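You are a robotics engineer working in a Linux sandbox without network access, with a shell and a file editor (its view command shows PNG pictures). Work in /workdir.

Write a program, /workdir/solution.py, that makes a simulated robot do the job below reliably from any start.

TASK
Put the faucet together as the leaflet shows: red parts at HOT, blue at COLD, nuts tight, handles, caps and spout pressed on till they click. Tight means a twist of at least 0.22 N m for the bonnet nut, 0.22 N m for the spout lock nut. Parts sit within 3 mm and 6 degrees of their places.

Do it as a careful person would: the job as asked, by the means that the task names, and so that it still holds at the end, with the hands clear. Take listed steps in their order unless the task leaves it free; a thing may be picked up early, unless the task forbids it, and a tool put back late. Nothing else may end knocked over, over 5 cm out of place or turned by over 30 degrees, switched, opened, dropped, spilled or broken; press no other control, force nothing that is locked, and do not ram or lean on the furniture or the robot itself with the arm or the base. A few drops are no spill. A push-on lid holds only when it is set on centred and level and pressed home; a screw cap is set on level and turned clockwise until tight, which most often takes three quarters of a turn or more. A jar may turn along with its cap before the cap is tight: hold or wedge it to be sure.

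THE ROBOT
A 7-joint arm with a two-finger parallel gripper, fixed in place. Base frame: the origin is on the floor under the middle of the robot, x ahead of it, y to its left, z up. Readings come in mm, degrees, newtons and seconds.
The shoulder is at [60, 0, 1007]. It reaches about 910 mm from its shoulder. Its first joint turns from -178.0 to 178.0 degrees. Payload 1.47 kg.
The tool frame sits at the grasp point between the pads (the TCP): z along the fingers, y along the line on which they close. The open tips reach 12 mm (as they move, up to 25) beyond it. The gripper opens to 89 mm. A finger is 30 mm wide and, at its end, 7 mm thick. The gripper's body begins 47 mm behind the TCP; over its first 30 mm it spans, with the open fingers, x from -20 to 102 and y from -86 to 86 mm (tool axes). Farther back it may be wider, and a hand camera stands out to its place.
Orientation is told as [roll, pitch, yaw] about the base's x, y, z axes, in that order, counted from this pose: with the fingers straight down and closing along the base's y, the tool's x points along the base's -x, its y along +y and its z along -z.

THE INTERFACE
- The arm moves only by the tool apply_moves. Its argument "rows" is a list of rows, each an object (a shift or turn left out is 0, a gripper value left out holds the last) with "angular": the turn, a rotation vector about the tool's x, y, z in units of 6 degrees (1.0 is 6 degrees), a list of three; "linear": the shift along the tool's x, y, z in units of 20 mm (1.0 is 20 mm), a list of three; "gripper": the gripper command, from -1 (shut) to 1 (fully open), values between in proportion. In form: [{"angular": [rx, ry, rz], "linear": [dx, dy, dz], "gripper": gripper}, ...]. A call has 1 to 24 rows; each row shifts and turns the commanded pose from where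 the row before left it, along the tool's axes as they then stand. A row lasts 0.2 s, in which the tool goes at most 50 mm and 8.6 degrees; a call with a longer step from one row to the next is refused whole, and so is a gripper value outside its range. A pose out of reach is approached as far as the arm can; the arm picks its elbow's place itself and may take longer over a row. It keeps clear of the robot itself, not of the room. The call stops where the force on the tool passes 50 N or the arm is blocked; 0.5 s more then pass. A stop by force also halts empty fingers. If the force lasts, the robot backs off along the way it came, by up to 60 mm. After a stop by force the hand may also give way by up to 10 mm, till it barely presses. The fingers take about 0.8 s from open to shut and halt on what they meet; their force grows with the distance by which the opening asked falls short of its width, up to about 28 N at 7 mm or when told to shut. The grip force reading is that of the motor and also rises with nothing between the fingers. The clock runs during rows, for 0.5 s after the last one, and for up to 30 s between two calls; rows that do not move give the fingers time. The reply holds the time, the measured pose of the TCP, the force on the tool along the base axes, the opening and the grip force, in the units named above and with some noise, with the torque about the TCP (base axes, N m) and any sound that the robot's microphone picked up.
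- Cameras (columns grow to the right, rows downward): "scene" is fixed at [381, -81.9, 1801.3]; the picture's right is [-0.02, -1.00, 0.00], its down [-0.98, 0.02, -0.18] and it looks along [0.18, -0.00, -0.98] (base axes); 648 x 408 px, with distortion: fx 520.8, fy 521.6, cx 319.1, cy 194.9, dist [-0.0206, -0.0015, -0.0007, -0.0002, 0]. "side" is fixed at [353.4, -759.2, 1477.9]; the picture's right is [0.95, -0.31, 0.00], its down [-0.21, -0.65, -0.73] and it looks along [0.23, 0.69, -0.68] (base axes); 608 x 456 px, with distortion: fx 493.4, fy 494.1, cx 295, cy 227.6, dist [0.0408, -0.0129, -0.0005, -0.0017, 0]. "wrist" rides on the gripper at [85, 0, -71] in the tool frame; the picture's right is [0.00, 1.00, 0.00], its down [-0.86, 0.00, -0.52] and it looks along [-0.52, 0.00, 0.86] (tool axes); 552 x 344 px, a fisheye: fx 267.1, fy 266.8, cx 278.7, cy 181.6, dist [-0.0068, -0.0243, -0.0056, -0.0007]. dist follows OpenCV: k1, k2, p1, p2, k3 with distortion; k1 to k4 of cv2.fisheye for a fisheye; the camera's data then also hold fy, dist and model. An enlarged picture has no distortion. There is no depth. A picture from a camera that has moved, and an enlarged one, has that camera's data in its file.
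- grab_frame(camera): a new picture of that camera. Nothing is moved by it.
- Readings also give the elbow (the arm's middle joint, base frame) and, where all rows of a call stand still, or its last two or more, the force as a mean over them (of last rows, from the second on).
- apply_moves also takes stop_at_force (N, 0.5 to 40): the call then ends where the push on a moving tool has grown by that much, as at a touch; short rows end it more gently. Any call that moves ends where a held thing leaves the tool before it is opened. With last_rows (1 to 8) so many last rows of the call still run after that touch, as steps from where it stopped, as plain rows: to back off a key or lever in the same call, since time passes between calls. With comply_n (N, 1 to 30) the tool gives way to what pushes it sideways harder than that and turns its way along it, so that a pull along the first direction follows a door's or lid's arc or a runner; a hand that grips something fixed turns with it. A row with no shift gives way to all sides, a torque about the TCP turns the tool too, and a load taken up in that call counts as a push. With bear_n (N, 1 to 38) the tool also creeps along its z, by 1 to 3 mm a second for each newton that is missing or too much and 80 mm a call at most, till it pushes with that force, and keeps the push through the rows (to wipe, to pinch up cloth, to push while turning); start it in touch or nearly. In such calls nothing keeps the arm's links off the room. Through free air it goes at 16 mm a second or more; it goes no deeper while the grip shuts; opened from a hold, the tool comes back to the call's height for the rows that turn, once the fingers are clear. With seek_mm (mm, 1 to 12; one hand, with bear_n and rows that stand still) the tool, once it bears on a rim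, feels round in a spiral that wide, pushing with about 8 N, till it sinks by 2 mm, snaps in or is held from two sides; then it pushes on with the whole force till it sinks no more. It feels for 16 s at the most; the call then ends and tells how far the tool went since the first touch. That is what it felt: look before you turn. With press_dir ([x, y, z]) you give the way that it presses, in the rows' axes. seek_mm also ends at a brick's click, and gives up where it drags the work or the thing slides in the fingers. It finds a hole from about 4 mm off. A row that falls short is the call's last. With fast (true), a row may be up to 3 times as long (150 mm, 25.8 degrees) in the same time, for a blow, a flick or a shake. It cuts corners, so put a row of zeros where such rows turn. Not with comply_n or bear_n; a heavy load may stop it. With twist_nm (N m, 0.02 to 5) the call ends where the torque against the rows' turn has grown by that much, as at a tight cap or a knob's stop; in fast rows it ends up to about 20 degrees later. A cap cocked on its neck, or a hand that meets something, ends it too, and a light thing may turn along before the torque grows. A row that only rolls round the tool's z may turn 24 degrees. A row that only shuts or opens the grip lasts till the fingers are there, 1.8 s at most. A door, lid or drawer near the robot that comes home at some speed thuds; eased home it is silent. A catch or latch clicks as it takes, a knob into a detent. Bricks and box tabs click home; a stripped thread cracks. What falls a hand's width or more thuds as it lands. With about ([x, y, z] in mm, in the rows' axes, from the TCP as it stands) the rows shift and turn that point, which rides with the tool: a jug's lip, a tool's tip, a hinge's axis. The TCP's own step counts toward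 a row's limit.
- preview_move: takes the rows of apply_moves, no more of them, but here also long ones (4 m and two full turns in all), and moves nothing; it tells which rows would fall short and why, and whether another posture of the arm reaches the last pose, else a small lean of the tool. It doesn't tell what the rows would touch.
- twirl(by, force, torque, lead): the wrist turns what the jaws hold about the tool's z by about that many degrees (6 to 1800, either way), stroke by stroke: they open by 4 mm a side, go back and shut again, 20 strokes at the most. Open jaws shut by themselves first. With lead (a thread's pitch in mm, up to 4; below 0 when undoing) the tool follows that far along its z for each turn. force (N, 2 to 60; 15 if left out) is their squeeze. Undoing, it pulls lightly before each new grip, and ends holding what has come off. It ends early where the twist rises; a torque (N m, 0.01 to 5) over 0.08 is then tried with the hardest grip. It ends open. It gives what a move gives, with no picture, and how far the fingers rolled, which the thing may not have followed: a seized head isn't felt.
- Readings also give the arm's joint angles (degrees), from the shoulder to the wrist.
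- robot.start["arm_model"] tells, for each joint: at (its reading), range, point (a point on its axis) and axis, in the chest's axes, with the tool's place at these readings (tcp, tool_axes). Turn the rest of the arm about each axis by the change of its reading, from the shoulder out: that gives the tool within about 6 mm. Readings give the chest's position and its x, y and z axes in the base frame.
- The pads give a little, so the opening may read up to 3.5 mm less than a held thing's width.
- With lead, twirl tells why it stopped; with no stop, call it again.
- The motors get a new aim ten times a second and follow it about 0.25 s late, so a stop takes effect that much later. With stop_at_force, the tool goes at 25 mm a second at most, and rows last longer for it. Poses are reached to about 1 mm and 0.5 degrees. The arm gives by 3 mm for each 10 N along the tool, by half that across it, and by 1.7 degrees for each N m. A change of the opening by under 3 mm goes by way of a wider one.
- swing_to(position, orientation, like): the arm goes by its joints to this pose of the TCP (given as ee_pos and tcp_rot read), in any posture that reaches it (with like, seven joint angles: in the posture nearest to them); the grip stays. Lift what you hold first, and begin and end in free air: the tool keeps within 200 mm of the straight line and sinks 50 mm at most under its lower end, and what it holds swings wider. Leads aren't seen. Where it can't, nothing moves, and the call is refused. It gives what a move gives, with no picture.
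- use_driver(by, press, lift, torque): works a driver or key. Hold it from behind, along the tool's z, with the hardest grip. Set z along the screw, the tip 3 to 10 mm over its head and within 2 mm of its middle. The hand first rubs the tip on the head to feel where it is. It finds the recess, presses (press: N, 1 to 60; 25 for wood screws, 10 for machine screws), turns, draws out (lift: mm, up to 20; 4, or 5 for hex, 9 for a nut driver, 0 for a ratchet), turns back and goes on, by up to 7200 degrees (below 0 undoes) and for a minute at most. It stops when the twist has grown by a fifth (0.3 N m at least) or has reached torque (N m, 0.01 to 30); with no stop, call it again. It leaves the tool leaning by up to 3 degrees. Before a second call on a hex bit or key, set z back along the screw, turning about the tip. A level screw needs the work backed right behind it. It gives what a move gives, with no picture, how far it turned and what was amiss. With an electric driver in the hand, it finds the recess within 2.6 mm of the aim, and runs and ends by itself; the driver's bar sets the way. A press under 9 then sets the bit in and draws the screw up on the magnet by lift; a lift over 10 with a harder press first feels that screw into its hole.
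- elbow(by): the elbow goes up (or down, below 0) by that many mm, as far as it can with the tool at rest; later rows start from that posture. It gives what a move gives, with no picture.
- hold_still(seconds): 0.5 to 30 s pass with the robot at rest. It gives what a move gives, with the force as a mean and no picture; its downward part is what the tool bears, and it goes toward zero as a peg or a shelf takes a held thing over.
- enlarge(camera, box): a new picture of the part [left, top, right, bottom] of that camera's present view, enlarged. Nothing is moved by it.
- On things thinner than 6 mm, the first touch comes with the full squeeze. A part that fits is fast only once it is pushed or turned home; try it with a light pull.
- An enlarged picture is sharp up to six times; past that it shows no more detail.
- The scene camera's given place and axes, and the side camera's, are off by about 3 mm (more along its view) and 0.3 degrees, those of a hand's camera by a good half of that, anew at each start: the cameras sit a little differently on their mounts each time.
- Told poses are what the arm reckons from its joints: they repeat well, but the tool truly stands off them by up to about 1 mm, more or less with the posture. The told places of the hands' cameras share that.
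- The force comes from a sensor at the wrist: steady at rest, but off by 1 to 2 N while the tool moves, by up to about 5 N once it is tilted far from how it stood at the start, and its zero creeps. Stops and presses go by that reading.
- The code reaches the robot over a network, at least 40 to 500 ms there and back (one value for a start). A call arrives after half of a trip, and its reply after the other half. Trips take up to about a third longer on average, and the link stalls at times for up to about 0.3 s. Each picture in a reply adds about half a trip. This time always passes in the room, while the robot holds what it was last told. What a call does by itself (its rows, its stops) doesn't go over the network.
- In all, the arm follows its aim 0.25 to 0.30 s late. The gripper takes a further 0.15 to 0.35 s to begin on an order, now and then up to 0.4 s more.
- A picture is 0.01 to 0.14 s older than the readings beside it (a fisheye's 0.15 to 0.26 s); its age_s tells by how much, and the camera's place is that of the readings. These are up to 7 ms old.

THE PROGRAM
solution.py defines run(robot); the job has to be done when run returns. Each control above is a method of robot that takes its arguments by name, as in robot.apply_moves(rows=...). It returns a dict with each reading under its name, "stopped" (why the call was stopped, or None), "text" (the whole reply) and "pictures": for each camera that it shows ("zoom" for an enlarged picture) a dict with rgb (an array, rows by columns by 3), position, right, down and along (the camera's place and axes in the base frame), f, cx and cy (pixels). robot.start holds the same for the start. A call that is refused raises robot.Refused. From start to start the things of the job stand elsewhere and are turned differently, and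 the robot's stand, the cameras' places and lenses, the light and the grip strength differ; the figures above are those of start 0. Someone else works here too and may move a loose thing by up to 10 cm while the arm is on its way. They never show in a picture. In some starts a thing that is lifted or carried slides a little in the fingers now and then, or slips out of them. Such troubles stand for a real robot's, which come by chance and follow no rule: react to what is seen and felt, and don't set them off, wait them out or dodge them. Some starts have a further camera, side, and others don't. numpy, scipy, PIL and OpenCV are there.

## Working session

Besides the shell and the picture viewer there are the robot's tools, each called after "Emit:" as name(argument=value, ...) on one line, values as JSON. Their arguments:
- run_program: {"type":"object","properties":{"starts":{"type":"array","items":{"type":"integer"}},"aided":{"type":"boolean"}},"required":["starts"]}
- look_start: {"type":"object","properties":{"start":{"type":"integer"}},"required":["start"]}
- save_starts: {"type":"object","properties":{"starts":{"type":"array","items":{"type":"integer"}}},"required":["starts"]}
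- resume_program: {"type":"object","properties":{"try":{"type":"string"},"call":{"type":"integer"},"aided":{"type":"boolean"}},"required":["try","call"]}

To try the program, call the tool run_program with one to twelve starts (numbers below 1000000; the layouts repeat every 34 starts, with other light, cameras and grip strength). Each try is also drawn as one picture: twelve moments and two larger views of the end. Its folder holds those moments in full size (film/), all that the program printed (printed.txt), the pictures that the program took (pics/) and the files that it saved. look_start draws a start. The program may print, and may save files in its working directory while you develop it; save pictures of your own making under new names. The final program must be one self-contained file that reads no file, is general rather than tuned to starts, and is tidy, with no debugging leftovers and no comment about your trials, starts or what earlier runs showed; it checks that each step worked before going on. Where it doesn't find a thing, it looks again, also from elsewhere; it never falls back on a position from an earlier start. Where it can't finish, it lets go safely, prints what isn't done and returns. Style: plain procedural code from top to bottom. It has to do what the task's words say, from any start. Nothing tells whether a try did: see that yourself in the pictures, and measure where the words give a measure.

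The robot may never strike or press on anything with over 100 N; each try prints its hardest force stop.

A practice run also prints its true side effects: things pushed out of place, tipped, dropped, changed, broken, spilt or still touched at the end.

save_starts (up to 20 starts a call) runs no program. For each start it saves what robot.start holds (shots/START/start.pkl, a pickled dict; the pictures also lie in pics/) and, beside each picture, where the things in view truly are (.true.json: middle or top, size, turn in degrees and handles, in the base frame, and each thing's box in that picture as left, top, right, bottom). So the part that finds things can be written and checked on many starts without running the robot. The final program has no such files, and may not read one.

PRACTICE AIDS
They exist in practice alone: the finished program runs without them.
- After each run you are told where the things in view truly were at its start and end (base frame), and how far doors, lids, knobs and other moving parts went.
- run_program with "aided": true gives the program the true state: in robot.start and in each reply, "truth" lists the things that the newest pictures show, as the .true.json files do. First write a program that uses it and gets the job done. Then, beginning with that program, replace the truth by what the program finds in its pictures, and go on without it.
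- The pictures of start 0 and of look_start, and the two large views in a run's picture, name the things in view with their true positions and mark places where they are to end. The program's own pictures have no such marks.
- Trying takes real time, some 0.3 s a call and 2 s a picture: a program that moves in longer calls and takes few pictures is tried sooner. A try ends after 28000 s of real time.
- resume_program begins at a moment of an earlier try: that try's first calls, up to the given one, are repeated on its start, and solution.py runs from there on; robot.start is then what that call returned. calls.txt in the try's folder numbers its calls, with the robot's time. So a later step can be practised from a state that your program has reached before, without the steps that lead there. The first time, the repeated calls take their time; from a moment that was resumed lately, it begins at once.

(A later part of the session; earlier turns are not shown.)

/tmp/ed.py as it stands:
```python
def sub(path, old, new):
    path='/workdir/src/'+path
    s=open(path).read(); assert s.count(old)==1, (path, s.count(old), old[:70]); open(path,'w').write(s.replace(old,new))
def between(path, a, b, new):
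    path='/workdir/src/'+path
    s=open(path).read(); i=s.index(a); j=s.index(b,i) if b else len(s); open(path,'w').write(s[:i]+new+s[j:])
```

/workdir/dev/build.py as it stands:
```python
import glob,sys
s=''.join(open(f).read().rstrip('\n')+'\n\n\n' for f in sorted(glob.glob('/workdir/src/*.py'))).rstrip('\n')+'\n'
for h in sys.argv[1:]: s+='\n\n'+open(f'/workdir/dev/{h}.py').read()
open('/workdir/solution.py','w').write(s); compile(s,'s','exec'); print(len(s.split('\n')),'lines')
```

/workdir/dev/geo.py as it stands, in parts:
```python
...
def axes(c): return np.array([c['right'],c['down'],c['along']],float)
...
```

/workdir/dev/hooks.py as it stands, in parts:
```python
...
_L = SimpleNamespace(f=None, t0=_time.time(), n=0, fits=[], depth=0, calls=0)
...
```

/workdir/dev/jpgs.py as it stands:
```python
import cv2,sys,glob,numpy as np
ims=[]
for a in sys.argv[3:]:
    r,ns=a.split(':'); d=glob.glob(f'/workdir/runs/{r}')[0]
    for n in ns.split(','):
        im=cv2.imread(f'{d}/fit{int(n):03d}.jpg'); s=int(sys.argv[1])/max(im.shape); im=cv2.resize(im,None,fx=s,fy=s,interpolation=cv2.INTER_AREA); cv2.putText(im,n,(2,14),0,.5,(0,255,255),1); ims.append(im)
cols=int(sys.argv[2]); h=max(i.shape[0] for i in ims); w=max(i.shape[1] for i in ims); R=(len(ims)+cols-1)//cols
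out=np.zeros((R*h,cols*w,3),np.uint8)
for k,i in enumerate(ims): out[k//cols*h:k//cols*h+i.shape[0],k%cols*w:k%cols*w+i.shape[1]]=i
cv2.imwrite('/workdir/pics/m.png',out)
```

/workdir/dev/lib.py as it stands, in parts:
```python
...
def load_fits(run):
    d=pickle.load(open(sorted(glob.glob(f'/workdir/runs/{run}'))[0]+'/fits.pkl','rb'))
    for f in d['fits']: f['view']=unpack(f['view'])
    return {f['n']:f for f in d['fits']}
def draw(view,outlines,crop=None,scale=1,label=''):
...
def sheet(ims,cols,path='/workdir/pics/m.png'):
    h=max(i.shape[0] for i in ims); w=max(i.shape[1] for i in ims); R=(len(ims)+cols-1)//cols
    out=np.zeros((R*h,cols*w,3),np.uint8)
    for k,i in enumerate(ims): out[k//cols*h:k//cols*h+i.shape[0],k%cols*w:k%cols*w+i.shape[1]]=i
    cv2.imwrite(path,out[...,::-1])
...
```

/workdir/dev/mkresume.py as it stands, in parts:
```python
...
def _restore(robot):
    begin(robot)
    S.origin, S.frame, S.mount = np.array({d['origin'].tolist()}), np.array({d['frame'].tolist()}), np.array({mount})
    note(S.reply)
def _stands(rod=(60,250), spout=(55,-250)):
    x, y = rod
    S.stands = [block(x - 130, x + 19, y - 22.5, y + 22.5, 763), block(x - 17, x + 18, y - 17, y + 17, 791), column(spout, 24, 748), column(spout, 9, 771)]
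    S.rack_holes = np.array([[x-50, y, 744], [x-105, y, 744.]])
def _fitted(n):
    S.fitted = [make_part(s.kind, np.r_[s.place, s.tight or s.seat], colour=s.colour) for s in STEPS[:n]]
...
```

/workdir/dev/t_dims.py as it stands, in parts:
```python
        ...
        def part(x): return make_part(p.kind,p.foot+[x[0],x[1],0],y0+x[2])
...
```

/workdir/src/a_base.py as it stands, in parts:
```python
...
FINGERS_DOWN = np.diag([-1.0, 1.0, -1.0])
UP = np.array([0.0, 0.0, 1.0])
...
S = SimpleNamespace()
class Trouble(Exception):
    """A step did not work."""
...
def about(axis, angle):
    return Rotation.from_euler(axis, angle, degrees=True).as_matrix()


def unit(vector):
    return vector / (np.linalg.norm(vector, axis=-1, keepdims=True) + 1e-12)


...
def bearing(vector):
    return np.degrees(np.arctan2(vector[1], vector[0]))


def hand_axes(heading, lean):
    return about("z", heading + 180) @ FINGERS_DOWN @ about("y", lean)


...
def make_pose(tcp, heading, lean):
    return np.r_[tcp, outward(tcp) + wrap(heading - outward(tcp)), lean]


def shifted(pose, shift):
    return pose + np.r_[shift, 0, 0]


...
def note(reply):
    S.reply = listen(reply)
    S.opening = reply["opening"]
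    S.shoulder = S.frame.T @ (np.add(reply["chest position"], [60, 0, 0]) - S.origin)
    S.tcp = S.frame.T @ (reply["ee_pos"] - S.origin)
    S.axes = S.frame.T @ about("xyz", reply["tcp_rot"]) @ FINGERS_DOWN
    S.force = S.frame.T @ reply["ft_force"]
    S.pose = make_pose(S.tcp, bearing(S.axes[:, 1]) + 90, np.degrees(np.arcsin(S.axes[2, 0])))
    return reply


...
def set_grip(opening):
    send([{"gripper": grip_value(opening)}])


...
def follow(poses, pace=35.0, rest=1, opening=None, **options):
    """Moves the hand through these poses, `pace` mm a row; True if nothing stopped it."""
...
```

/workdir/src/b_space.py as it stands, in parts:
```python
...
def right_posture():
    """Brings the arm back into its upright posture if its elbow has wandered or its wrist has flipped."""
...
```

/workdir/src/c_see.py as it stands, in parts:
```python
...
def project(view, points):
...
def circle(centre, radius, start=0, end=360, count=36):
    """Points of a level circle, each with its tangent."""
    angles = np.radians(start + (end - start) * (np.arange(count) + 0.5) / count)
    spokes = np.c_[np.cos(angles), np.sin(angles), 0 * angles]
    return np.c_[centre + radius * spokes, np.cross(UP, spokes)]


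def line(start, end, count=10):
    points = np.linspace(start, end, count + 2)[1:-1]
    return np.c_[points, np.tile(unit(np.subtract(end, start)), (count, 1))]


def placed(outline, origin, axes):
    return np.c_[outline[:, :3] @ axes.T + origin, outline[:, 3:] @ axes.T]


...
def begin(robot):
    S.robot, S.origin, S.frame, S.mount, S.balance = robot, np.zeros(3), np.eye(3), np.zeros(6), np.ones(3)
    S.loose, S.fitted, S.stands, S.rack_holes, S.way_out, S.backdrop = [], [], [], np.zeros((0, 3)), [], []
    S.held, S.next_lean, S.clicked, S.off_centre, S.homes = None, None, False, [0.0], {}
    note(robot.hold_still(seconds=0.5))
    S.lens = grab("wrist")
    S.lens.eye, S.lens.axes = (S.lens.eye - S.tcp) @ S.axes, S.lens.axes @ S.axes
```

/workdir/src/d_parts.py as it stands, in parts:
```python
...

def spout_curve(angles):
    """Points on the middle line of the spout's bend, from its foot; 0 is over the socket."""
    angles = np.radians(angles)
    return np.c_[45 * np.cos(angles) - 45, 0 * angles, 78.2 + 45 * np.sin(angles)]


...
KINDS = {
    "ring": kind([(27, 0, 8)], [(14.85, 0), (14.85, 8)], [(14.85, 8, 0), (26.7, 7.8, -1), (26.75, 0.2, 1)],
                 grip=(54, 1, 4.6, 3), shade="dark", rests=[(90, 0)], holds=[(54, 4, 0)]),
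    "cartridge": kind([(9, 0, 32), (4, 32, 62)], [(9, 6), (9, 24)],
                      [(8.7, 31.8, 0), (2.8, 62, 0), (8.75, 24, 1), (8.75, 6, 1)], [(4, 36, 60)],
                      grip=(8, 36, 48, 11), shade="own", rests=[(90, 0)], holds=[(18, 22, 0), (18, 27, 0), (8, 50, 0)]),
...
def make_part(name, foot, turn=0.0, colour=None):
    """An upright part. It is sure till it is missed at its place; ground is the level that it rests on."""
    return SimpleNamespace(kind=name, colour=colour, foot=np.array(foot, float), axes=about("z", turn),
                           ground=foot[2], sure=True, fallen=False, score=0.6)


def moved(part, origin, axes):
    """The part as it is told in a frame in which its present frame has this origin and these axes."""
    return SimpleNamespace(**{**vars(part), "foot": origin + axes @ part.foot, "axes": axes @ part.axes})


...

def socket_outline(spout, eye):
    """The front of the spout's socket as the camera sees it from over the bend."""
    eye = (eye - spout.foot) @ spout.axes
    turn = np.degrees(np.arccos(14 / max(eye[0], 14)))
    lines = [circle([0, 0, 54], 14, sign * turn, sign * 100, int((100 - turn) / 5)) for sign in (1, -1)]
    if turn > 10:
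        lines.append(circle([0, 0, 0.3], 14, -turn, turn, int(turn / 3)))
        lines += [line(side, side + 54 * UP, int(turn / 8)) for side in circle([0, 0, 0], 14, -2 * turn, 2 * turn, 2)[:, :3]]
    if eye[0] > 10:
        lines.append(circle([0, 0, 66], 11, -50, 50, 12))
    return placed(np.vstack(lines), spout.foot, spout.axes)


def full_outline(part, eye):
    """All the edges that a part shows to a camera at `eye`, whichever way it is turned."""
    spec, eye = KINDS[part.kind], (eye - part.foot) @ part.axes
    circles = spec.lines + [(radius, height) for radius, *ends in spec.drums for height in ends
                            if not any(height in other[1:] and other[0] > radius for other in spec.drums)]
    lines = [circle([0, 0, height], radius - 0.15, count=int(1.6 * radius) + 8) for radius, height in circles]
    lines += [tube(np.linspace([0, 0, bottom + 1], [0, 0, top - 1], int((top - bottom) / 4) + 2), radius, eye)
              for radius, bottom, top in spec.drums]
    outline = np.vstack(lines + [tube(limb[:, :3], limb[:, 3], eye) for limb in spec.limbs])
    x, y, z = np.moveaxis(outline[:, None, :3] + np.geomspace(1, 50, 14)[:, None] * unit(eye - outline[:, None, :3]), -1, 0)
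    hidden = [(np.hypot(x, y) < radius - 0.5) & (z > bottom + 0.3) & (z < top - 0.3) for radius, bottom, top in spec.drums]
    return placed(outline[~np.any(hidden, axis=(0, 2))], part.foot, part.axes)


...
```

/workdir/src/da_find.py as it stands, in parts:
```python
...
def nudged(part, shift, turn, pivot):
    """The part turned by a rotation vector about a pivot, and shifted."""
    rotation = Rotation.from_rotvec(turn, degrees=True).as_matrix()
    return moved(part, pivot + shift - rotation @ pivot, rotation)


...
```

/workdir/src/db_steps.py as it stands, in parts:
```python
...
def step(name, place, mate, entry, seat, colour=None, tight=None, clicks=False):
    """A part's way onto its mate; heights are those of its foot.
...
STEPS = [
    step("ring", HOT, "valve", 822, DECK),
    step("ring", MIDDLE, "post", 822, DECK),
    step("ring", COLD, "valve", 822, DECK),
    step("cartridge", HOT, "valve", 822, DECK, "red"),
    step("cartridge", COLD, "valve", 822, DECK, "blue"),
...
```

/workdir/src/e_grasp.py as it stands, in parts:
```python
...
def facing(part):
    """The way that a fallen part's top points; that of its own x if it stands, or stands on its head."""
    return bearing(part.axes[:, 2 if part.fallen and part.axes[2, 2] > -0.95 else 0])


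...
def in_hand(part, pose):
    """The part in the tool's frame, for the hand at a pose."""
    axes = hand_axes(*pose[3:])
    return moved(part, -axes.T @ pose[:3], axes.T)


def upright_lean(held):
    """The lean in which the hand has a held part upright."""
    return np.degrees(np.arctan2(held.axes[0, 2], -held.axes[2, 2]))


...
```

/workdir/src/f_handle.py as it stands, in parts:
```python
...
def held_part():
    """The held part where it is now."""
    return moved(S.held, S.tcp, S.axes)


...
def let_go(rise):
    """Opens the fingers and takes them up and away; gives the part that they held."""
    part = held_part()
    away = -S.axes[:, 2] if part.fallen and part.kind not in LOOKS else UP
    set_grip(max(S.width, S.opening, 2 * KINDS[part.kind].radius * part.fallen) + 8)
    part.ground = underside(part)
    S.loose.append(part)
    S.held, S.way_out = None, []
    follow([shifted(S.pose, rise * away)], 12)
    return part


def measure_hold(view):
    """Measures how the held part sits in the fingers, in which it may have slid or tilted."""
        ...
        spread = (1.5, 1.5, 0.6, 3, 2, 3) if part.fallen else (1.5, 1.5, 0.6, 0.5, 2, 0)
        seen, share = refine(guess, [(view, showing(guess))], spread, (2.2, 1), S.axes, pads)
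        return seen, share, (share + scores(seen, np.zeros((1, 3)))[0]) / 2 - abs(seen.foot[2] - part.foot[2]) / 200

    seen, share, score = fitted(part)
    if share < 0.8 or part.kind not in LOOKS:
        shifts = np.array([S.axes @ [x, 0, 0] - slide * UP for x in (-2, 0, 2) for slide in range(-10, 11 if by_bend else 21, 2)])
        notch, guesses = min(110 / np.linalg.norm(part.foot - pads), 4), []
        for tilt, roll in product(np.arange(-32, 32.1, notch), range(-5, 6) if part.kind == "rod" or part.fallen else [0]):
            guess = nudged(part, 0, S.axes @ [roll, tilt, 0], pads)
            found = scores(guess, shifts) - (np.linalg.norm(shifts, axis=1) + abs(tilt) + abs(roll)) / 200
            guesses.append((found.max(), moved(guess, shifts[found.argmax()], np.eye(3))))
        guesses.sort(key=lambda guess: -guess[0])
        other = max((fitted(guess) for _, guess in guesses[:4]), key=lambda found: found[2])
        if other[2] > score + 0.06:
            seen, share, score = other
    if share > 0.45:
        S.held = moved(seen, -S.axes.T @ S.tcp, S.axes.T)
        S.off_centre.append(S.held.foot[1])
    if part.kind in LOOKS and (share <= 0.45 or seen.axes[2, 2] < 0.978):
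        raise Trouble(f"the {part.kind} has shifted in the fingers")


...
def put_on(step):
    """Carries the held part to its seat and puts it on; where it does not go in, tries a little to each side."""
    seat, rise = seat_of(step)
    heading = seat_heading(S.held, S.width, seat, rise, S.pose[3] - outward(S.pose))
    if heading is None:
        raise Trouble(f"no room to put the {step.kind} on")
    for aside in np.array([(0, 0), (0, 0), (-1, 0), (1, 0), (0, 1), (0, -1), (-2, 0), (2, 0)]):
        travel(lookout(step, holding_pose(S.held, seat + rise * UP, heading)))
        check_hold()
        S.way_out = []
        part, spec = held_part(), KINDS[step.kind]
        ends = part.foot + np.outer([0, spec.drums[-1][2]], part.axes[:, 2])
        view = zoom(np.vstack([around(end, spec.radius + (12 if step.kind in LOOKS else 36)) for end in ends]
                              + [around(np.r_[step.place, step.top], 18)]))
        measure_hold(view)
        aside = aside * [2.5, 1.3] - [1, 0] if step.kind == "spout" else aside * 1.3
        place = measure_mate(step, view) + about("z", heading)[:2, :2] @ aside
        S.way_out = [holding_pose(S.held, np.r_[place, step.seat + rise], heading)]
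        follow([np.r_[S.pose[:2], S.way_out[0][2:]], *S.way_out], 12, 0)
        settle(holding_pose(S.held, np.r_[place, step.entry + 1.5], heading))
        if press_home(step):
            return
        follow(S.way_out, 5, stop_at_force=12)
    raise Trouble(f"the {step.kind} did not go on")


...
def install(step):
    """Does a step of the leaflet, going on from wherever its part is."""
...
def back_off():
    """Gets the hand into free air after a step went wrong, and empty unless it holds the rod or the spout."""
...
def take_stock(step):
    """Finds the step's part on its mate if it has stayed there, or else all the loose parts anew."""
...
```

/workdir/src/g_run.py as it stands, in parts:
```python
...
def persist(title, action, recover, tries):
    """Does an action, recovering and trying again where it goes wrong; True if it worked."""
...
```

```bash
cd /workdir; python3 dev/jpgs.py 260 5 031_start40:72 031_start43:69 031_start46:58 033_start35:76 033_start37:193 038_start46:83 038_start73:92 057_start102:83 057_start104:92 061_start114:111; cat dev/hooks.py | head -70 | cut -c1-190
```

```text
import time as _time, pickle as _pickle, traceback as _tb
np.set_printoptions(suppress=True, linewidth=220, precision=1)
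_L = SimpleNamespace(f=None, t0=_time.time(), n=0, fits=[], depth=0, calls=0)
def _log(*a):
    if _L.f is None: _L.f = open('log.txt', 'w')
    print(f"{S.reply['clock']:6.0f}" if hasattr(S,'reply') else '', ' '*_L.depth, *a, file=_L.f, flush=True)
def _wrap(name, before=None, after=None):
    if name not in globals(): return
    f = globals()[name]
    def g(*a, **k):
        memo = before(*a, **k) if before else None
        try: r = f(*a, **k)
        except Exception as e:
            if not getattr(e, 'logged', 0): _log('!!', name, type(e).__name__, e, '| pose', S.pose, 'open', S.opening); e.logged = 1
            raise
        if after: after(r, memo, *a, **k)
        return r
    globals()[name] = g
def _extra(r):
    keys = ['clock','ee_pos','tcp_rot','ft_force','mean force','ft_torque','opening','finger_force','joint angles','chest','elbow','joints allow','stops so far']
    return [l[:150] for l in r['text'].split('\n') if not any(l.startswith(k) for k in keys)]
def _note(r, m, reply):
    _L.calls += 1
    if reply is getattr(_L, 'last', None): return
    _L.last = reply
    e = [x for x in _extra(reply) if 'changed by as much as was asked' not in x]
    if e: _log('   ~', e, 'F', S.frame.T @ reply['ft_force'], 'open', S.opening, 'pose', S.pose)
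_wrap('note', after=_note)
def _refine(r, m, part, pairs, *a, **k):
    import inspect
    who = inspect.stack()[2].function
    if who in ('spot', 'spot_fallen', 'identify', 'judged', 'still_there'): return
    seen, share = r
    ax = k.get('axes', a[2] if len(a) > 2 else np.eye(3))
    rot = Rotation.from_matrix(seen.axes @ part.axes.T).as_rotvec(degrees=True) @ ax
    view, outline = pairs[0]
    _L.n += 1
    _log('   fit', _L.n, who, part.kind, 'at', seen.foot, 'd', (seen.foot - part.foot) @ ax, 'rot', rot, 'share %.2f' % share, 'n', len(outline))
    _save(view, placed(placed(outline, -part.foot @ part.axes, part.axes.T), seen.foot, seen.axes))
    _L.fits.append(dict(n=_L.n, who=who, part=part, seen=seen, share=share, view=_pack(view), tcp=S.tcp, axes=S.axes, opening=S.opening))
def _pack(v): return SimpleNamespace(**{**vars(v), 'rgb': cv2.imencode('.png', np.clip(v.rgb + .5, 0, 255).astype(np.uint8))[1]})
def _save(view, own):
    im = np.clip(view.rgb, 0, 255).astype(np.uint8).copy()
    for u in project(view, own[:, :3]):
        if np.abs(u).max() < 4000: cv2.circle(im, (int(round(u[0]*8)), int(round(u[1]*8))), 10, (0, 255, 0), -1, cv2.LINE_AA, 3)
    cv2.imwrite(f'fit{_L.n:03d}.jpg', im[..., ::-1])
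def _tilt(p): return round(float(np.degrees(np.arccos(np.clip(p.axes[2, 2], -1, 1)))))
def _desc(p): return p and f"{p.colour or ''} {p.kind} mid {middle_of(p)} tilt {_tilt(p)} facing {facing(p):.0f} under {underside(p):.1f} score {p.score:.2f}"
_L.zooms = []
_wrap('zoom', after=lambda r, m, *a: _L.zooms.append(r) or _L.zooms.__delitem__(slice(0, -3)))
def _ident(r, t, find, wanted):
    _L.n += 1
    _log(' identify', _L.n, _desc(find), '->', _desc(r), '%.0fs' % (_time.time() - t))
    _save(_L.zooms[1], full_outline(r or find, _L.zooms[1].eye))
    _L.fits.append(dict(n=_L.n, who='identify', part=find, seen=r, wanted=wanted, view=_pack(_L.zooms[1]), views=[_pack(v) for v in _L.zooms], screens=solids([find], over=find.ground + 5)))
_wrap('identify', before=lambda *a: _time.time(), after=_ident)
_wrap('take_in', before=lambda finds, t, p: t or _log(' finds', [(f.kind, middle_of(f).round().astype(int).tolist(), _tilt(f), round(float(f.score), 2)) for f in sorted(finds, key=lambda f: 
_wrap("set_down", after=lambda r, m, **k: _log(' set down', _desc(r), 'pose', S.pose, 'j', S.reply['joint angles']))
_wrap('refine', after=_refine)
_wrap('install', before=lambda step, *a: _log('== STEP', step.title, 'real', round(_time.time() - _L.t0), 'calls', _L.calls))
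_wrap('survey', after=lambda r, m, *a, **k: _log('survey', [(p.kind, p.foot.round().astype(int).tolist(), round(float(getattr(p, 'score', 0)), 2)) for p in S.loose], 'missing', missing()))
_wrap('take', before=lambda p, g: _log(' pick', p.kind, p.foot, 'pose', g.pose, 'side', g.side, 'slack', round(g.opening - g.width), *([_desc(p), 'depth', g.depth, 'hold', (g.width, g.height
      after=lambda r, m, p, g: _log(' picked open', S.opening, 'grip', S.reply['finger_force'], 'held', S.held.foot, 'j', S.reply['joint angles']))
_wrap('ease', after=lambda r, m, h, f: _log('  ease left %.1f' % (h - held_part().foot[2]), 'push', S.force - S.no_load))
_wrap('settle', after=lambda r, m, pose: _log('  settle miss', S.pose - pose, 'pose', pose))
_wrap('lower', after=lambda r, m, h, f, *a: _log('  lower', f, 'gap %.1f' % r, 'F', S.frame.T @ S.reply['ft_force'], 'xy', held_part().foot[:2], 'click' if S.clicked else ''))
_wrap('measure_deck', after=lambda r, m: _log('deck', S.origin, round(bearing(S.frame[:, 0]), 1), 'shoulder', S.shoulder, 'mount', S.mount.round(2).tolist()))
_wrap('swing', before=lambda p: _log('swing from', S.reply['joint angles']), after=lambda r, m, p: _log('swung', r, S.reply['joint angles']))
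_run = run
def run(robot):
```

View /workdir/pics/m.png

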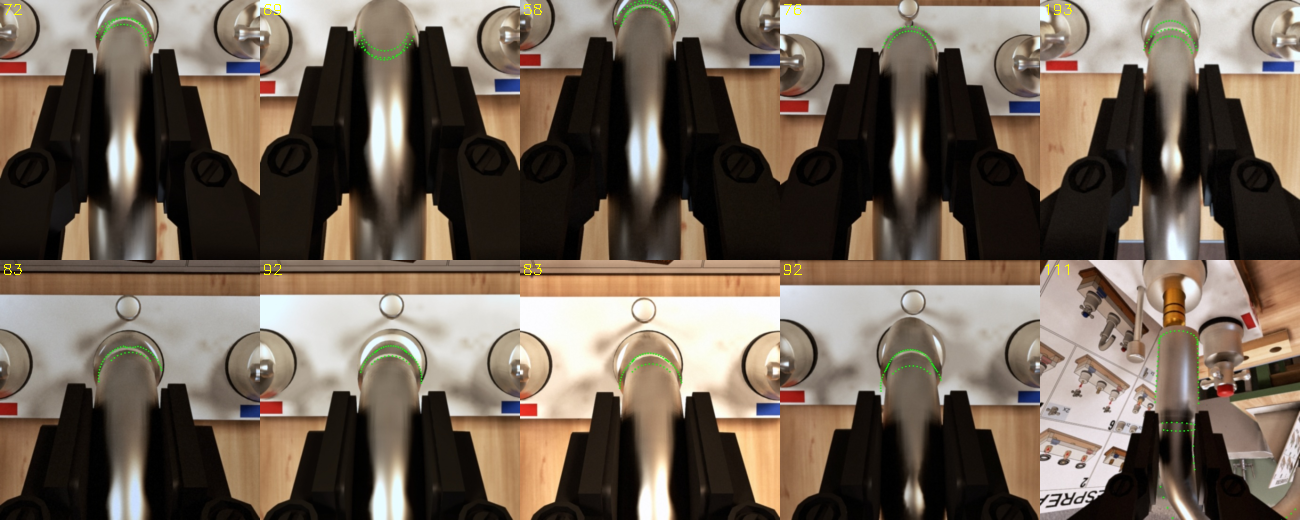

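```bash
cd /workdir; python3 - <<'E'
exec(open('/tmp/ed.py').read())
between('d_parts.py','def socket_outline','def full_outline','''def socket_outline(spout, eye):
    """The front of the spout's socket as the camera sees it from over the bend."""
    eye = (eye - spout.foot) @ spout.axes
    ahead = np.array([max(eye[0], 0), eye[1]])
    turn = np.degrees(np.arccos(14 / max(np.linalg.norm(ahead), 14)))
    left, right = np.clip(bearing(ahead) * (turn > 0) + np.array([-turn, turn]), -100, 100)
    lines = [circle([0, 0, 54], 14, start, end, int((end - start) / 5)) for start, end in ((-100, left), (right, 100))]
    if turn > 10:
        lines.append(circle([0, 0, 0.3], 14, left, right, int((right - left) / 6)))
        sides = [about("z", side) @ [14, 0, 0] for side in (left, right) if abs(side) < 100]
        lines += [line(side, side + 54 * UP, int(turn / 8)) for side in sides]
    if eye[0] > 10:
        lines.append(circle([0, 0, 66], 11, -50, 50, 12))
    return placed(np.vstack(lines), spout.foot, spout.axes)


''')
sub('f_handle.py','''        for tilt, roll in product(np.arange(-32, 32.1, notch), range(-5, 6) if part.kind == "rod" or part.fallen else [0]):
            guess = nudged(part, 0, S.axes @ [roll, tilt, 0], pads)
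''','''        rolls, roll_axis = range(-5, 6) if part.kind == "rod" or part.fallen else [0], S.axes[:, 0]
        if by_bend and share < 0.85:
            rolls, roll_axis = np.arange(-22, 22.1, 1.1), unit(np.cross(part.axes[:, 1], pads - part.foot - part.axes @ BEND_CENTRE))
        for tilt, roll in product(np.arange(-32, 32.1, notch), rolls):
            guess = nudged(nudged(part, 0, roll * roll_axis, pads), 0, tilt * S.axes[:, 1], pads)
''')
sub('d_parts.py','''def spout_curve(angles):''','''BEND_CENTRE = np.array([-45, 0, 78.2])


def spout_curve(angles):''')
sub('d_parts.py','''np.c_[45 * np.cos(angles) - 45, 0 * angles, 78.2 + 45 * np.sin(angles)]''','''BEND_CENTRE + 45 * np.c_[np.cos(angles), 0 * angles, np.sin(angles)]''')
E
cat /tmp/ed.py; ls dev; cat > dev/t_bend.py <<'E'
exec(open('/workdir/dev/lib.py').read())
import time
S.loose,S.fitted,S.stands=[],[],[]; S.off_centre=[0.]; S.skew=np.eye(3); note=lambda r:None; S.reply=None
ims=[]; _ref=refine
for arg in sys.argv[1:]:
  run,ns=arg.split(':'); F=load_fits(run)
  for k,n in enumerate(map(int,ns.split(','))):
    f=F[n]; S.tcp,S.axes,S.opening,S.width=f['tcp'],f['axes'],f['opening'],21
    if k==0: S.held=moved(f['part'],-S.axes.T@S.tcp,S.axes.T); first=S.held
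    sh=[]
    def refine(*a,**k):
        r=_ref(*a,**k); sh.append(round(float(r[1]),2)); return r
    t=time.time(); measure_hold(f['view']); p=held_part(); v=f['view']
    print(run,n,'foot',p.foot,'rot',Rotation.from_matrix(S.held.axes@first.axes.T).as_rotvec(degrees=True),sh,'%.1fs'%(time.time()-t),flush=True)
    ol=socket_outline(p,v.eye); c=project(v,p.foot+50*p.axes[:,2]); r=v.rgb.shape[1]*0.33
    ims.append(draw(v,[ol],np.r_[c-r,c+r],scale=130/r,label=str(n)))
sheet(ims,6)
E
python3 dev/t_bend.py 066_start76:76,81,86,92,97,102 038_start46:83 038_start73:92 057_start102:83 057_start104:92 033_start35:76
```

```text
def sub(path, old, new):
    path='/workdir/src/'+path
    s=open(path).read(); assert s.count(old)==1, (path, s.count(old), old[:70]); open(path,'w').write(s.replace(old,new))
def between(path, a, b, new):
    path='/workdir/src/'+path
    s=open(path).read(); i=s.index(a); j=s.index(b,i) if b else len(s); open(path,'w').write(s[:i]+new+s[j:])
__pycache__
base.py
brief.sh
build.py
cal13.npy
collect.py
data.py
drops.py
exp_core.py
firsts.py
fits.py
geo.py
held.pkl
hooks.py
jpgs.py
lib.py
m1.py
m2.py
m3.py
meas.py
mkdrop.py
mkresume.py
mock.py
mont.py
resumed.py
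show.py
sumrun.py
t_any.py
t_col.py
t_crowd.py
t_deck.py
t_det.py
t_det0.py
t_dims.py
t_fallen.py
t_fix.py
t_held.py
t_ident.py
t_one.py
t_plan.py
t_right.py
t_rod.py
t_stem.py
tiplib.py
tipper.py
066_start76 76 foot [ 12.73 -18.59 871.44] rot [ -5.94   7.9  -14.02] [0.51, 0.89, 0.89, 0.8, 0.87] 1.6s
066_start76 81 foot [  2.17 -17.17 849.2 ] rot [ -5.43   8.86 -12.98] [0.34, 0.53, 0.66, 0.53, 0.64] 1.8s
066_start76 86 foot [-22.28  -5.98 843.81] rot [-1.39 -1.39 -7.45] [0.54, 0.55, 0.58, 0.75, 0.6] 1.8s
066_start76 92 foot [ 23.19  -1.68 850.66] rot [-1.01  7.26 -5.49] [0.22, 0.52, 0.42, 0.4, 0.54] 1.8s
066_start76 97 foot [-41.46 -41.61 850.85] rot [ -9.93  -6.29 -25.4 ] [0.58, 0.71, 0.7, 0.78, 0.64] 1.9s
066_start76 102 foot [-42.06 -35.11 863.65] rot [ -7.89  -9.02 -22.68] [0.49, 0.88, 0.83, 0.89, 0.8] 1.8s
038_start46 83 foot [  9.6   -2.71 876.74] rot [-0.82  5.19 -2.03] [0.58, 0.69, 0.69, 0.68, 0.62] 1.6s
038_start73 92 foot [  3.18   1.89 872.57] rot [-0.18  2.79  1.01] [0.62, 0.93, 0.61, 0.93, 0.89] 1.6s
057_start102 83 foot [  6.32  -0.63 874.86] rot [-0.21  3.9  -0.01] [0.75, 0.79, 0.77, 0.78, 0.77] 1.6s
057_start104 92 foot [ 15.92   1.38 874.98] rot [-0.03  8.97  0.97] [0.48, 0.86, 0.83, 0.83, 0.72] 1.6s
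033_start35 76 foot [  2.28  -0.54 872.49] rot [-0.01 -0.04  0.  ] [0.92, 0.91, 0.89, 0.95, 0.91] 0.1s
```

View /workdir/pics/m.png

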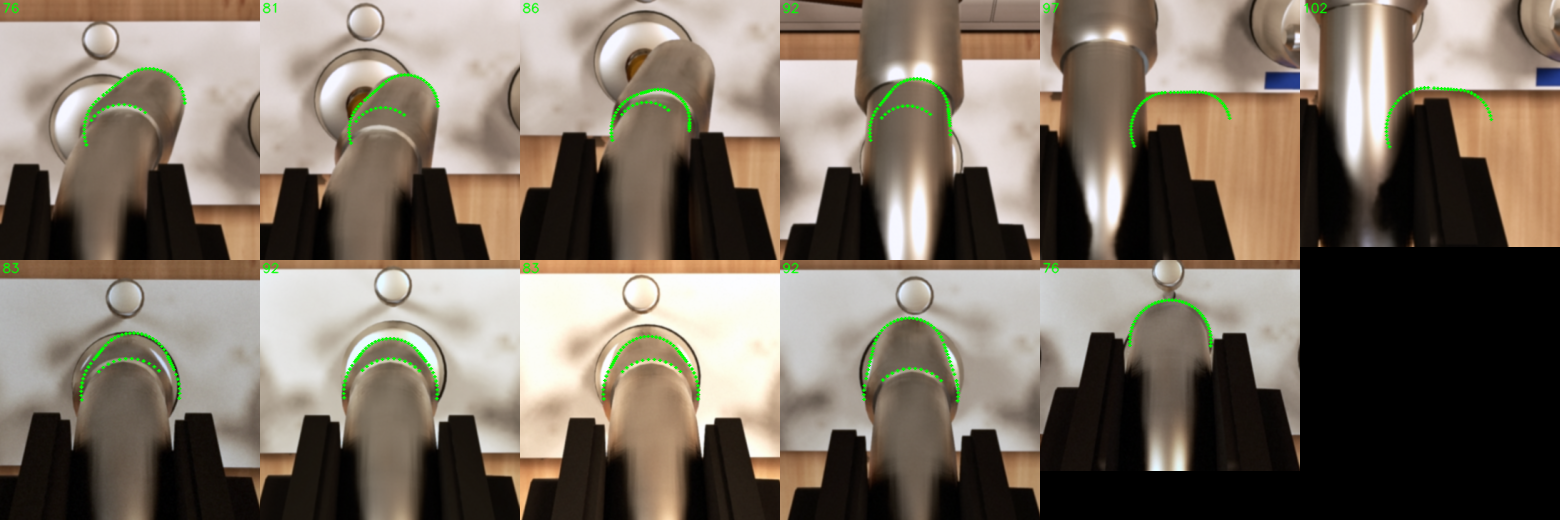

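```bash
cd /workdir; python3 - <<'E'
exec(open('/tmp/ed.py').read())
sub('a_base.py','''    return about("z", heading + 180) @ FINGERS_DOWN @ about("y", lean)
''','''    return about("z", heading + 180) @ FINGERS_DOWN @ about("y", lean) @ S.skew
''')
sub('a_base.py','''    S.pose = make_pose(S.tcp, bearing(S.axes[:, 1]) + 90, np.degrees(np.arcsin(S.axes[2, 0])))
    return reply
''','''    square = S.axes @ S.skew.T
    S.pose = make_pose(S.tcp, bearing(square[:, 1]) + 90, np.degrees(np.arcsin(square[2, 0])))
    return reply


def set_skew(across=(0, 1, 0)):
    """From now on, poses keep this direction of the tool level, and not the one along which the fingers close."""
    S.skew = Rotation.from_rotvec(np.arcsin(np.cross(across, [0, np.sign(across[1]), 0]))).as_matrix()
    note(S.reply)
''')
sub('c_see.py','''    S.held, S.next_lean, S.clicked, S.off_centre, S.homes = None, None, False, [0.0], {}
''','''    S.held, S.next_lean, S.clicked, S.off_centre, S.homes, S.skew = None, None, False, [0.0], {}, np.eye(3)
''')
sub('e_grasp.py','''    return np.degrees(np.arctan2(held.axes[0, 2], -held.axes[2, 2]))
''','''    x, _, z = S.skew @ held.axes[:, 2]
    return np.degrees(np.arctan2(x, -z))
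''')
sub('f_handle.py','''    set_grip(max(S.width, S.opening, 2 * KINDS[part.kind].radius * part.fallen) + 8)
''','''    set_grip(max(S.width, S.opening, 2 * KINDS[part.kind].radius * part.fallen) + 8 + 90 * np.sqrt(abs(1 - S.skew[1, 1])))
''')
sub('f_handle.py','''    follow([shifted(S.pose, rise * away)], 12)
    return part
''','''    follow([shifted(S.pose, rise * away)], 12)
    set_skew()
    return part
''')
sub('f_handle.py','''    if share > 0.45:
        S.held = moved(seen, -S.axes.T @ S.tcp, S.axes.T)
''','''    if by_bend and (share < 0.6 or abs(seen.axes[:, 1] @ S.axes[:, 1]) < 0.9):
        S.next_lean = S.pose[4]
        raise Trouble("the spout has shifted in the fingers")
    if share > 0.45:
        S.held = moved(seen, -S.axes.T @ S.tcp, S.axes.T)
        if by_bend:
            set_skew(S.held.axes[:, 1])
''')
sub('f_handle.py','''    raise Trouble(f"the {step.kind} did not go on")
''','''    if step.kind == "spout" and not S.held.fallen:
        S.next_lean = S.pose[4]
    raise Trouble(f"the {step.kind} did not go on")
''')
sub('f_handle.py','''    S.held, S.way_out = None, []
    right_posture()
''','''    S.held, S.way_out = None, []
    set_skew()
    right_posture()
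''')
E
grep -n "skew\|S.next_lean" dev/*.py | head; cat dev/mkresume.py dev/resumed.py dev/mkdrop.py| cut -c1-220; awk '$2>=895 && $2<=925' runs/066_start76/calls.txt | tr '\n' ';'
```

```text
dev/t_bend.py:3:S.loose,S.fitted,S.stands=[],[],[]; S.off_centre=[0.]; S.skew=np.eye(3); note=lambda r:None; S.reply=None
dev/t_crowd.py:13:    out.append(f'[{p.kind[:4]}{" ASKEW" if g.askew else ""} t{g.turn:.0f} L{g.lean} w{g.width}/{g.span}]')
dev/t_crowd.py:14:    travel(shifted(g.pose,g.lane),g.opening); follow([g.pose],opening=g.width); S.held,S.width,S.next_lean=in_hand(p,g.pose),g.width,g.next_lean
dev/t_right.py:19:        travel(shifted(g.pose,g.lane),g.opening); follow([g.pose],opening=g.width); S.held,S.width,S.next_lean=in_hand(p,g.pose),g.width,g.next_lean
"""python3 dev/mkresume.py RUN body.py -> dev/resumed.py"""
import sys,pickle,re,numpy as np
d=pickle.load(open(f'/workdir/runs/{sys.argv[1]}/fits.pkl','rb'))
log=open(f'/workdir/runs/{sys.argv[1]}/log.txt').read()
mount=re.search(r'mount (\[.*\])',log).group(1)
s=f'''
def _restore(robot):
    begin(robot)
    S.origin, S.frame, S.mount = np.array({d['origin'].tolist()}), np.array({d['frame'].tolist()}), np.array({mount})
    note(S.reply)
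def _stands(rod=(60,250), spout=(55,-250)):
    x, y = rod
    S.stands = [block(x - 130, x + 19, y - 22.5, y + 22.5, 763), block(x - 17, x + 18, y - 17, y + 17, 791), column(spout, 24, 748), column(spout, 9, 771)]
    S.rack_holes = np.array([[x-50, y, 744], [x-105, y, 744.]])
def _fitted(n):
    S.fitted = [make_part(s.kind, np.r_[s.place, s.tight or s.seat], colour=s.colour) for s in STEPS[:n]]
def _F(): return S.frame.T @ S.reply['ft_force'], (S.frame.T @ S.reply['ft_torque']).round(2).tolist()
'''+open(sys.argv[2]).read()
open('/workdir/dev/resumed.py','w').write(s)

def _restore(robot):
    begin(robot)
    S.origin, S.frame, S.mount = np.array([590.975236565526, 419.98602372931555, 0.0]), np.array([[0.7018069605681775, -0.712367173652784, 0.0], [0.712367173652784, 0.7018069605681776, 0.0], [0.0, 0.0, 0.9999999999999998
    note(S.reply)
def _stands(rod=(60,250), spout=(55,-250)):
    x, y = rod
    S.stands = [block(x - 130, x + 19, y - 22.5, y + 22.5, 763), block(x - 17, x + 18, y - 17, y + 17, 791), column(spout, 24, 748), column(spout, 9, 771)]
    S.rack_holes = np.array([[x-50, y, 744], [x-105, y, 744.]])
def _fitted(n):
    S.fitted = [make_part(s.kind, np.r_[s.place, s.tight or s.seat], colour=s.colour) for s in STEPS[:n]]
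def _F(): return S.frame.T @ S.reply['ft_force'], (S.frame.T @ S.reply['ft_torque']).round(2).tolist()

_FR={'rod':0.55,'spout':0.45}
_travel0=travel
def travel(goal, opening=None):
    if not (S.held and _FR.get(S.held.kind,-1)>=0): return _travel0(goal, opening)
    route=plan_route(S.pose, goal, S.opening)
    steps=np.vstack([steps_between(a,b,22) for a,b in zip([S.pose,*route],route)])
    k=max(int(len(steps)*_FR.pop(S.held.kind)),3)
    rows=rows_through(steps[:k],8.5); rows[-3]['gripper']=grip_value(S.opening+5)
    send(rows); _log('DROP', S.held.kind, held_part().foot); send([{}]*2); set_grip(0); S.way_out=[]
    raise Trouble("the arm was stopped on its way")
def run(robot):
    _restore(robot); _stands([62.0, 249.6],[53.1, -250.5]); _fitted(15); S.off_centre=[0.0]
    S.homes={'rod':np.array([62.0, 249.6, 744.0]),'spout':np.array([53.1, -250.5, 748.0])}
    S.loose=[make_part(k,v) for k,v in S.homes.items()]
    set_grip(WIDE_OPEN)
    for x,y in ((60, 250), (-150, 215), (-150, 0), (-150, -215), (50, -250)):
        middle=np.array([x,y,TABLE+20]); look_at(middle,350); S.backdrop.append(zoom(around(middle,150)))
    for step in STEPS[15:]:
        S.clicked=False
        if not persist(step.title, lambda: install(step), lambda: (back_off(), take_stock(step)), 6): break
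    persist("taking the hand clear", leave, back_off, 3)
    print('fitted',len(S.fitted))
    _pickle.dump(dict(fits=_L.fits, origin=S.origin, frame=S.frame), open('fits.pkl', 'wb'))
"""python3 dev/mkdrop.py RUN rod_fraction spout_fraction (negative: no drop)"""
import sys,re,os
run,fr,fs=sys.argv[1],float(sys.argv[2]),float(sys.argv[3])
log=open(f'/workdir/runs/{run}/log.txt').read()
g=lambda k:[float(x) for x in re.search(r'look_closely %s at \[(.*?)\]'%k,log).group(1).split()]
rod,spout=g('rod'),g('spout')
open('/tmp/body.py','w').write(f'''
_FR={{'rod':{fr},'spout':{fs}}}
_travel0=travel
def travel(goal, opening=None):
    if not (S.held and _FR.get(S.held.kind,-1)>=0): return _travel0(goal, opening)
    route=plan_route(S.pose, goal, S.opening)
    steps=np.vstack([steps_between(a,b,22) for a,b in zip([S.pose,*route],route)])
    k=max(int(len(steps)*_FR.pop(S.held.kind)),3)
    rows=rows_through(steps[:k],8.5); rows[-3]['gripper']=grip_value(S.opening+5)
    send(rows); _log('DROP', S.held.kind, held_part().foot); send([{{}}]*2); set_grip(0); S.way_out=[]
    raise Trouble("the arm was stopped on its way")
def run(robot):
    _restore(robot); _stands({rod[:2]},{spout[:2]}); _fitted(15); S.off_centre=[0.0]
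    S.homes={{'rod':np.array({rod}),'spout':np.array({spout})}}
    S.loose=[make_part(k,v) for k,v in S.homes.items()]
    set_grip(WIDE_OPEN)
    for x,y in ((60, 250), (-150, 215), (-150, 0), (-150, -215), (50, -250)):
        middle=np.array([x,y,TABLE+20]); look_at(middle,350); S.backdrop.append(zoom(around(middle,150)))
    for step in STEPS[15:]:
        S.clicked=False
        if not persist(step.title, lambda: install(step), lambda: (back_off(), take_stock(step)), 6): break
    persist("taking the hand clear", leave, back_off, 3)
    print('fitted',len(S.fitted))
    _pickle.dump(dict(fits=_L.fits, origin=S.origin, frame=S.frame), open('fits.pkl', 'wb'))
''')
os.system(f'cd /workdir; python3 dev/mkresume.py {run} /tmp/body.py; python3 dev/build.py hooks resumed')
339 895.0 s apply_moves;340 896.6 s apply_moves;341 896.7 s enlarge;342 899.4 s apply_moves;343 899.5 s enlarge;344 902.1 s apply_moves;345 903.1 s apply_moves;346 904.3 s apply_moves;347 905.5 s apply_moves;348 906.6 s apply_moves;349 907.8 s apply_moves;350 909.0 s apply_moves;351 910.2 s apply_moves;352 911.3 s apply_moves;353 912.5 s apply_moves;354 913.7 s apply_moves;355 919.3 s apply_moves;356 923.4 s apply_moves;357 923.5 s enlarge;358 924.9 s apply_moves;
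```

```bash
cd /workdir; cat > /tmp/body76.py <<'E'
def run(robot):
    _restore(robot); _stands([62,250],[54.5,-250.1]); _fitted(16); S.off_centre=[0.0]
    S.homes={'rod':np.array([62,250,744.]),'spout':np.array([54.5,-250.1,748])}
    S.held=in_hand(make_part('spout',[55,-250.7,748],-0.9),np.array([34.2,-250.4,868.9,-0.9,30])); S.held.foot[1]=0; S.width=21; S.no_load=S.force+[0,0,2.8]
    for step in STEPS[16:]:
        S.clicked=False
        if not persist(step.title, lambda: install(step), lambda: (back_off(), take_stock(step)), 6): break
    persist("taking the hand clear", leave, back_off, 3)
    print('fitted',len(S.fitted))
    _pickle.dump(dict(fits=_L.fits, origin=S.origin, frame=S.frame), open('fits.pkl', 'wb'))
E
python3 dev/mkresume.py 066_start76 /tmp/body76.py; python3 dev/build.py hooks resumed
```

```text
2056 lines
```

Emit:
resume_program(try="066_start76", call=356)

```text
start 76: the program ran to its end; ended at 946 s after 16 calls; force stops 0; side effects: none; picture: runs/067_start76/film.png
truly, at the start (base frame, mm): base ring middle [508.0, 211.0, 744.0], turned 44.0 degrees; base ring middle [351.0, 426.0, 744.0], turned -117.0 degrees; base ring middle [686.0, -60.0, 744.0], turned 167.0 degrees; red cartridge middle [291.0, 367.0, 771.0], turned -104.0 degrees; tall trim bell middle [575.0, 637.0, 757.0], turned 112.0 degrees; blue cartridge middle [329.0, 309.0, 771.0], turned -19.0 degrees; tall trim bell middle [745.0, 35.0, 757.0], turned 2.0 degrees; low spout collar middle [628.0, 37.0, 751.0], turned 127.0 degrees; lift rod middle [491.0, 534.0, 805.0], turned -45.0 degrees; bonnet nut middle [401.0, 295.0, 751.0], turned -22.0 degrees; cross handle middle [436.0, 381.0, 753.0], turned 164.0 degrees; red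 index cap middle [470.0, 280.0, 747.0], turned -159.0 degrees; bonnet nut middle [554.0, 163.0, 751.0], turned -35.0 degrees; cross handle middle [678.0, 127.0, 753.0], turned 73.0 degrees; blue index cap middle [623.0, 179.0, 747.0], turned -77.0 degrees; spout lock nut middle [502.0, 326.0, 746.0], turned 76.0 degrees
truly, at the end (base frame, mm): base ring middle [554.0, 386.0, 802.0], turned 57.0 degrees; base ring middle [625.0, 315.0, 802.0], turned -145.0 degrees; base ring middle [698.0, 242.0, 802.0], turned -168.0 degrees; red cartridge middle [554.0, 386.0, 829.0], turned -124.0 degrees; tall trim bell middle [554.0, 386.0, 823.0], turned 98.0 degrees; blue cartridge middle [698.0, 243.0, 829.0], turned -48.0 degrees; tall trim bell middle [698.0, 244.0, 823.0], turned 20.0 degrees; low spout collar middle [625.0, 315.0, 817.0], turned 153.0 degrees; lift rod middle [652.0, 342.0, 813.0], turned -66.0 degrees; bonnet nut middle [554.0, 387.0, 823.0], turned -42.0 degrees; cross handle middle [554.0, 387.0, 859.0], turned 135.0 degrees; red index cap middle [554.0, 387.0, 874.0], turned -159.0 degrees; bonnet nut middle [698.0, 243.0, 823.0], turned -52.0 degrees; cross handle middle [698.0, 243.0, 859.0], turned 45.0 degrees; blue index cap middle [698.0, 243.0, 874.0], turned -73.0 degrees; spout lock nut middle [626.0, 315.0, 812.0], turned 56.0 degrees
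fitted 17
```

```bash
cd /workdir; cut -c1-190 runs/067_start76/log.txt; python3 - <<'E'
from PIL import Image
import glob
fs=sorted(glob.glob('runs/067_start76/fit*.jpg'))
ims=[Image.open(f) for f in (fs[1],fs[-1])]
W=sum(int(i.width*400/i.height) for i in ims); o=Image.new('RGB',(W,400)); x=0
for i in ims:
    i=i.resize((int(i.width*400/i.height),400)); o.paste(i,(x,0)); x+=i.width
o.save('pics/m.png')
E
```

```text
   924  == STEP spout on the middle post real 536 calls 2
   926     fit 1 fitted spout at [  0.2  -2.9 872.5] d [-0.4  1.8 -0.3] rot [-0.3 -0.7 -0. ] share 0.47 n 53
   926     fit 2 fitted spout at [ 13.7 -19.3 875.9] d [ 0.4 -0.5  0.4] rot [0.1 1.  0. ] share 0.85 n 55
   926     fit 3 fitted spout at [ 13.4 -18.5 881.7] d [0.4 0.1 0.2] rot [-0.2  0.9  0. ] share 0.80 n 55
   926     fit 4 fitted spout at [ 14.2 -20.5 866.2] d [ 0.7 -0.8  0.6] rot [ 0.2  1.4 -0. ] share 0.87 n 55
   926     fit 5 fitted spout at [ 13.7 -19.2 876.4] d [ 0.5 -0.6  0.4] rot [0.2 0.7 0. ] share 0.53 n 55
   933    settle miss [-0.4  0.6 -0.3  0.3  0. ] pose [-15.9  -4.5 991.7  -0.   21.9]
   936     ~ ['heard: snap'] F [ 3.1  1.4 -2.3] open 21.1 pose [-14.9  -3.3 953.9  -0.1  21.4]
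   936    lower 4 gap -6.5 F [ 3.1  1.4 -2.3] xy [-1.3  0.7] click
   943     fit 6 seen_on_mate spout at [  0.3  -0.2 825.4] d [ 0.3 -0.2 -2.6] rot [ 0.   0.  -0.3] share 0.76 n 110
```

View /workdir/pics/m.png

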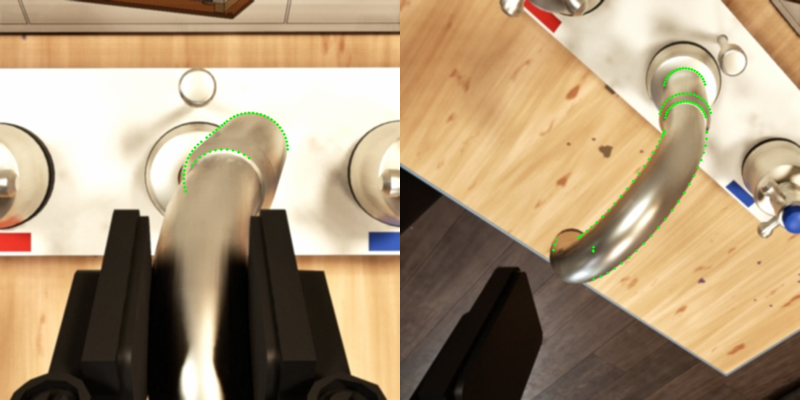

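```bash
cd /workdir; python3 - <<'E'
exec(open('/workdir/dev/lib.py').read())
F=load_fits('067_start76'); print(facing(F[6]['seen']))
E
python3 dev/mkdrop.py 061_start118 -1 -1; cat >> /tmp/body.py <<'E'
_mh=measure_hold; _once=[1]
def measure_hold(view):
    _mh(view)
    if S.held.kind=='spout' and _once:
        _once.pop(); S.next_lean=S.pose[4]; raise Trouble("the spout has shifted in the fingers")
E
python3 dev/mkresume.py 061_start118 /tmp/body.py; python3 dev/build.py hooks resumed
```

```text
-0.26674907753576493
2070 lines
2075 lines
```

Emit:
resume_program(try="061_start118", call=376)

```text
start 118: the program ran to its end; ended at 1222 s after 135 calls; force stops 0; side effects: none; picture: runs/068_start118/film.png
truly, at the start (base frame, mm): base ring middle [348.0, 421.0, 744.0], turned 97.0 degrees; base ring middle [375.0, 300.0, 744.0], turned 72.0 degrees; base ring middle [720.0, 132.0, 744.0], turned -43.0 degrees; red cartridge middle [373.0, 636.0, 771.0], turned 7.0 degrees; tall trim bell middle [287.0, 497.0, 757.0], turned 13.0 degrees; blue cartridge middle [446.0, 544.0, 771.0], turned 178.0 degrees; tall trim bell middle [551.0, 184.0, 757.0], turned -72.0 degrees; low spout collar middle [538.0, 309.0, 751.0], turned -49.0 degrees; lift rod middle [456.0, 640.0, 805.0], turned -45.0 degrees; bonnet nut middle [429.0, 357.0, 751.0], turned -34.0 degrees; cross handle middle [409.0, 494.0, 753.0], turned -42.0 degrees; red index cap middle [457.0, 420.0, 747.0], turned 64.0 degrees; bonnet nut middle [503.0, 243.0, 751.0], turned 160.0 degrees; cross handle middle [655.0, 206.0, 753.0], turned 139.0 degrees; blue index cap middle [591.0, 269.0, 747.0], turned -148.0 degrees; spout lock nut middle [502.0, 380.0,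 746.0], turned -53.0 degrees
truly, at the end (base frame, mm): base ring middle [518.0, 493.0, 802.0], turned 83.0 degrees; base ring middle [590.0, 420.0, 802.0], turned 67.0 degrees; base ring middle [662.0, 349.0, 802.0], turned -24.0 degrees; tall trim bell middle [518.0, 492.0, 823.0], turned -6.0 degrees; tall trim bell middle [663.0, 348.0, 823.0], turned 27.0 degrees; low spout collar middle [590.0, 421.0, 817.0], turned -43.0 degrees; lift rod middle [617.0, 447.0, 813.0], turned -64.0 degrees; cross handle middle [519.0, 493.0, 859.0], turned -45.0 degrees; red index cap middle [519.0, 493.0, 874.0], turned 64.0 degrees; cross handle middle [662.0, 349.0, 859.0], turned 135.0 degrees; blue index cap middle [662.0, 349.0, 874.0], turned -10.0 degrees; faucet spout middle [560.0, 391.0, 896.0], turned -45.0 degrees; faucet leaflet middle [717.0, 547.0, 873.0], turned -45.0 degrees
spout on the middle post: the spout has shifted in the fingers
fitted 17
```

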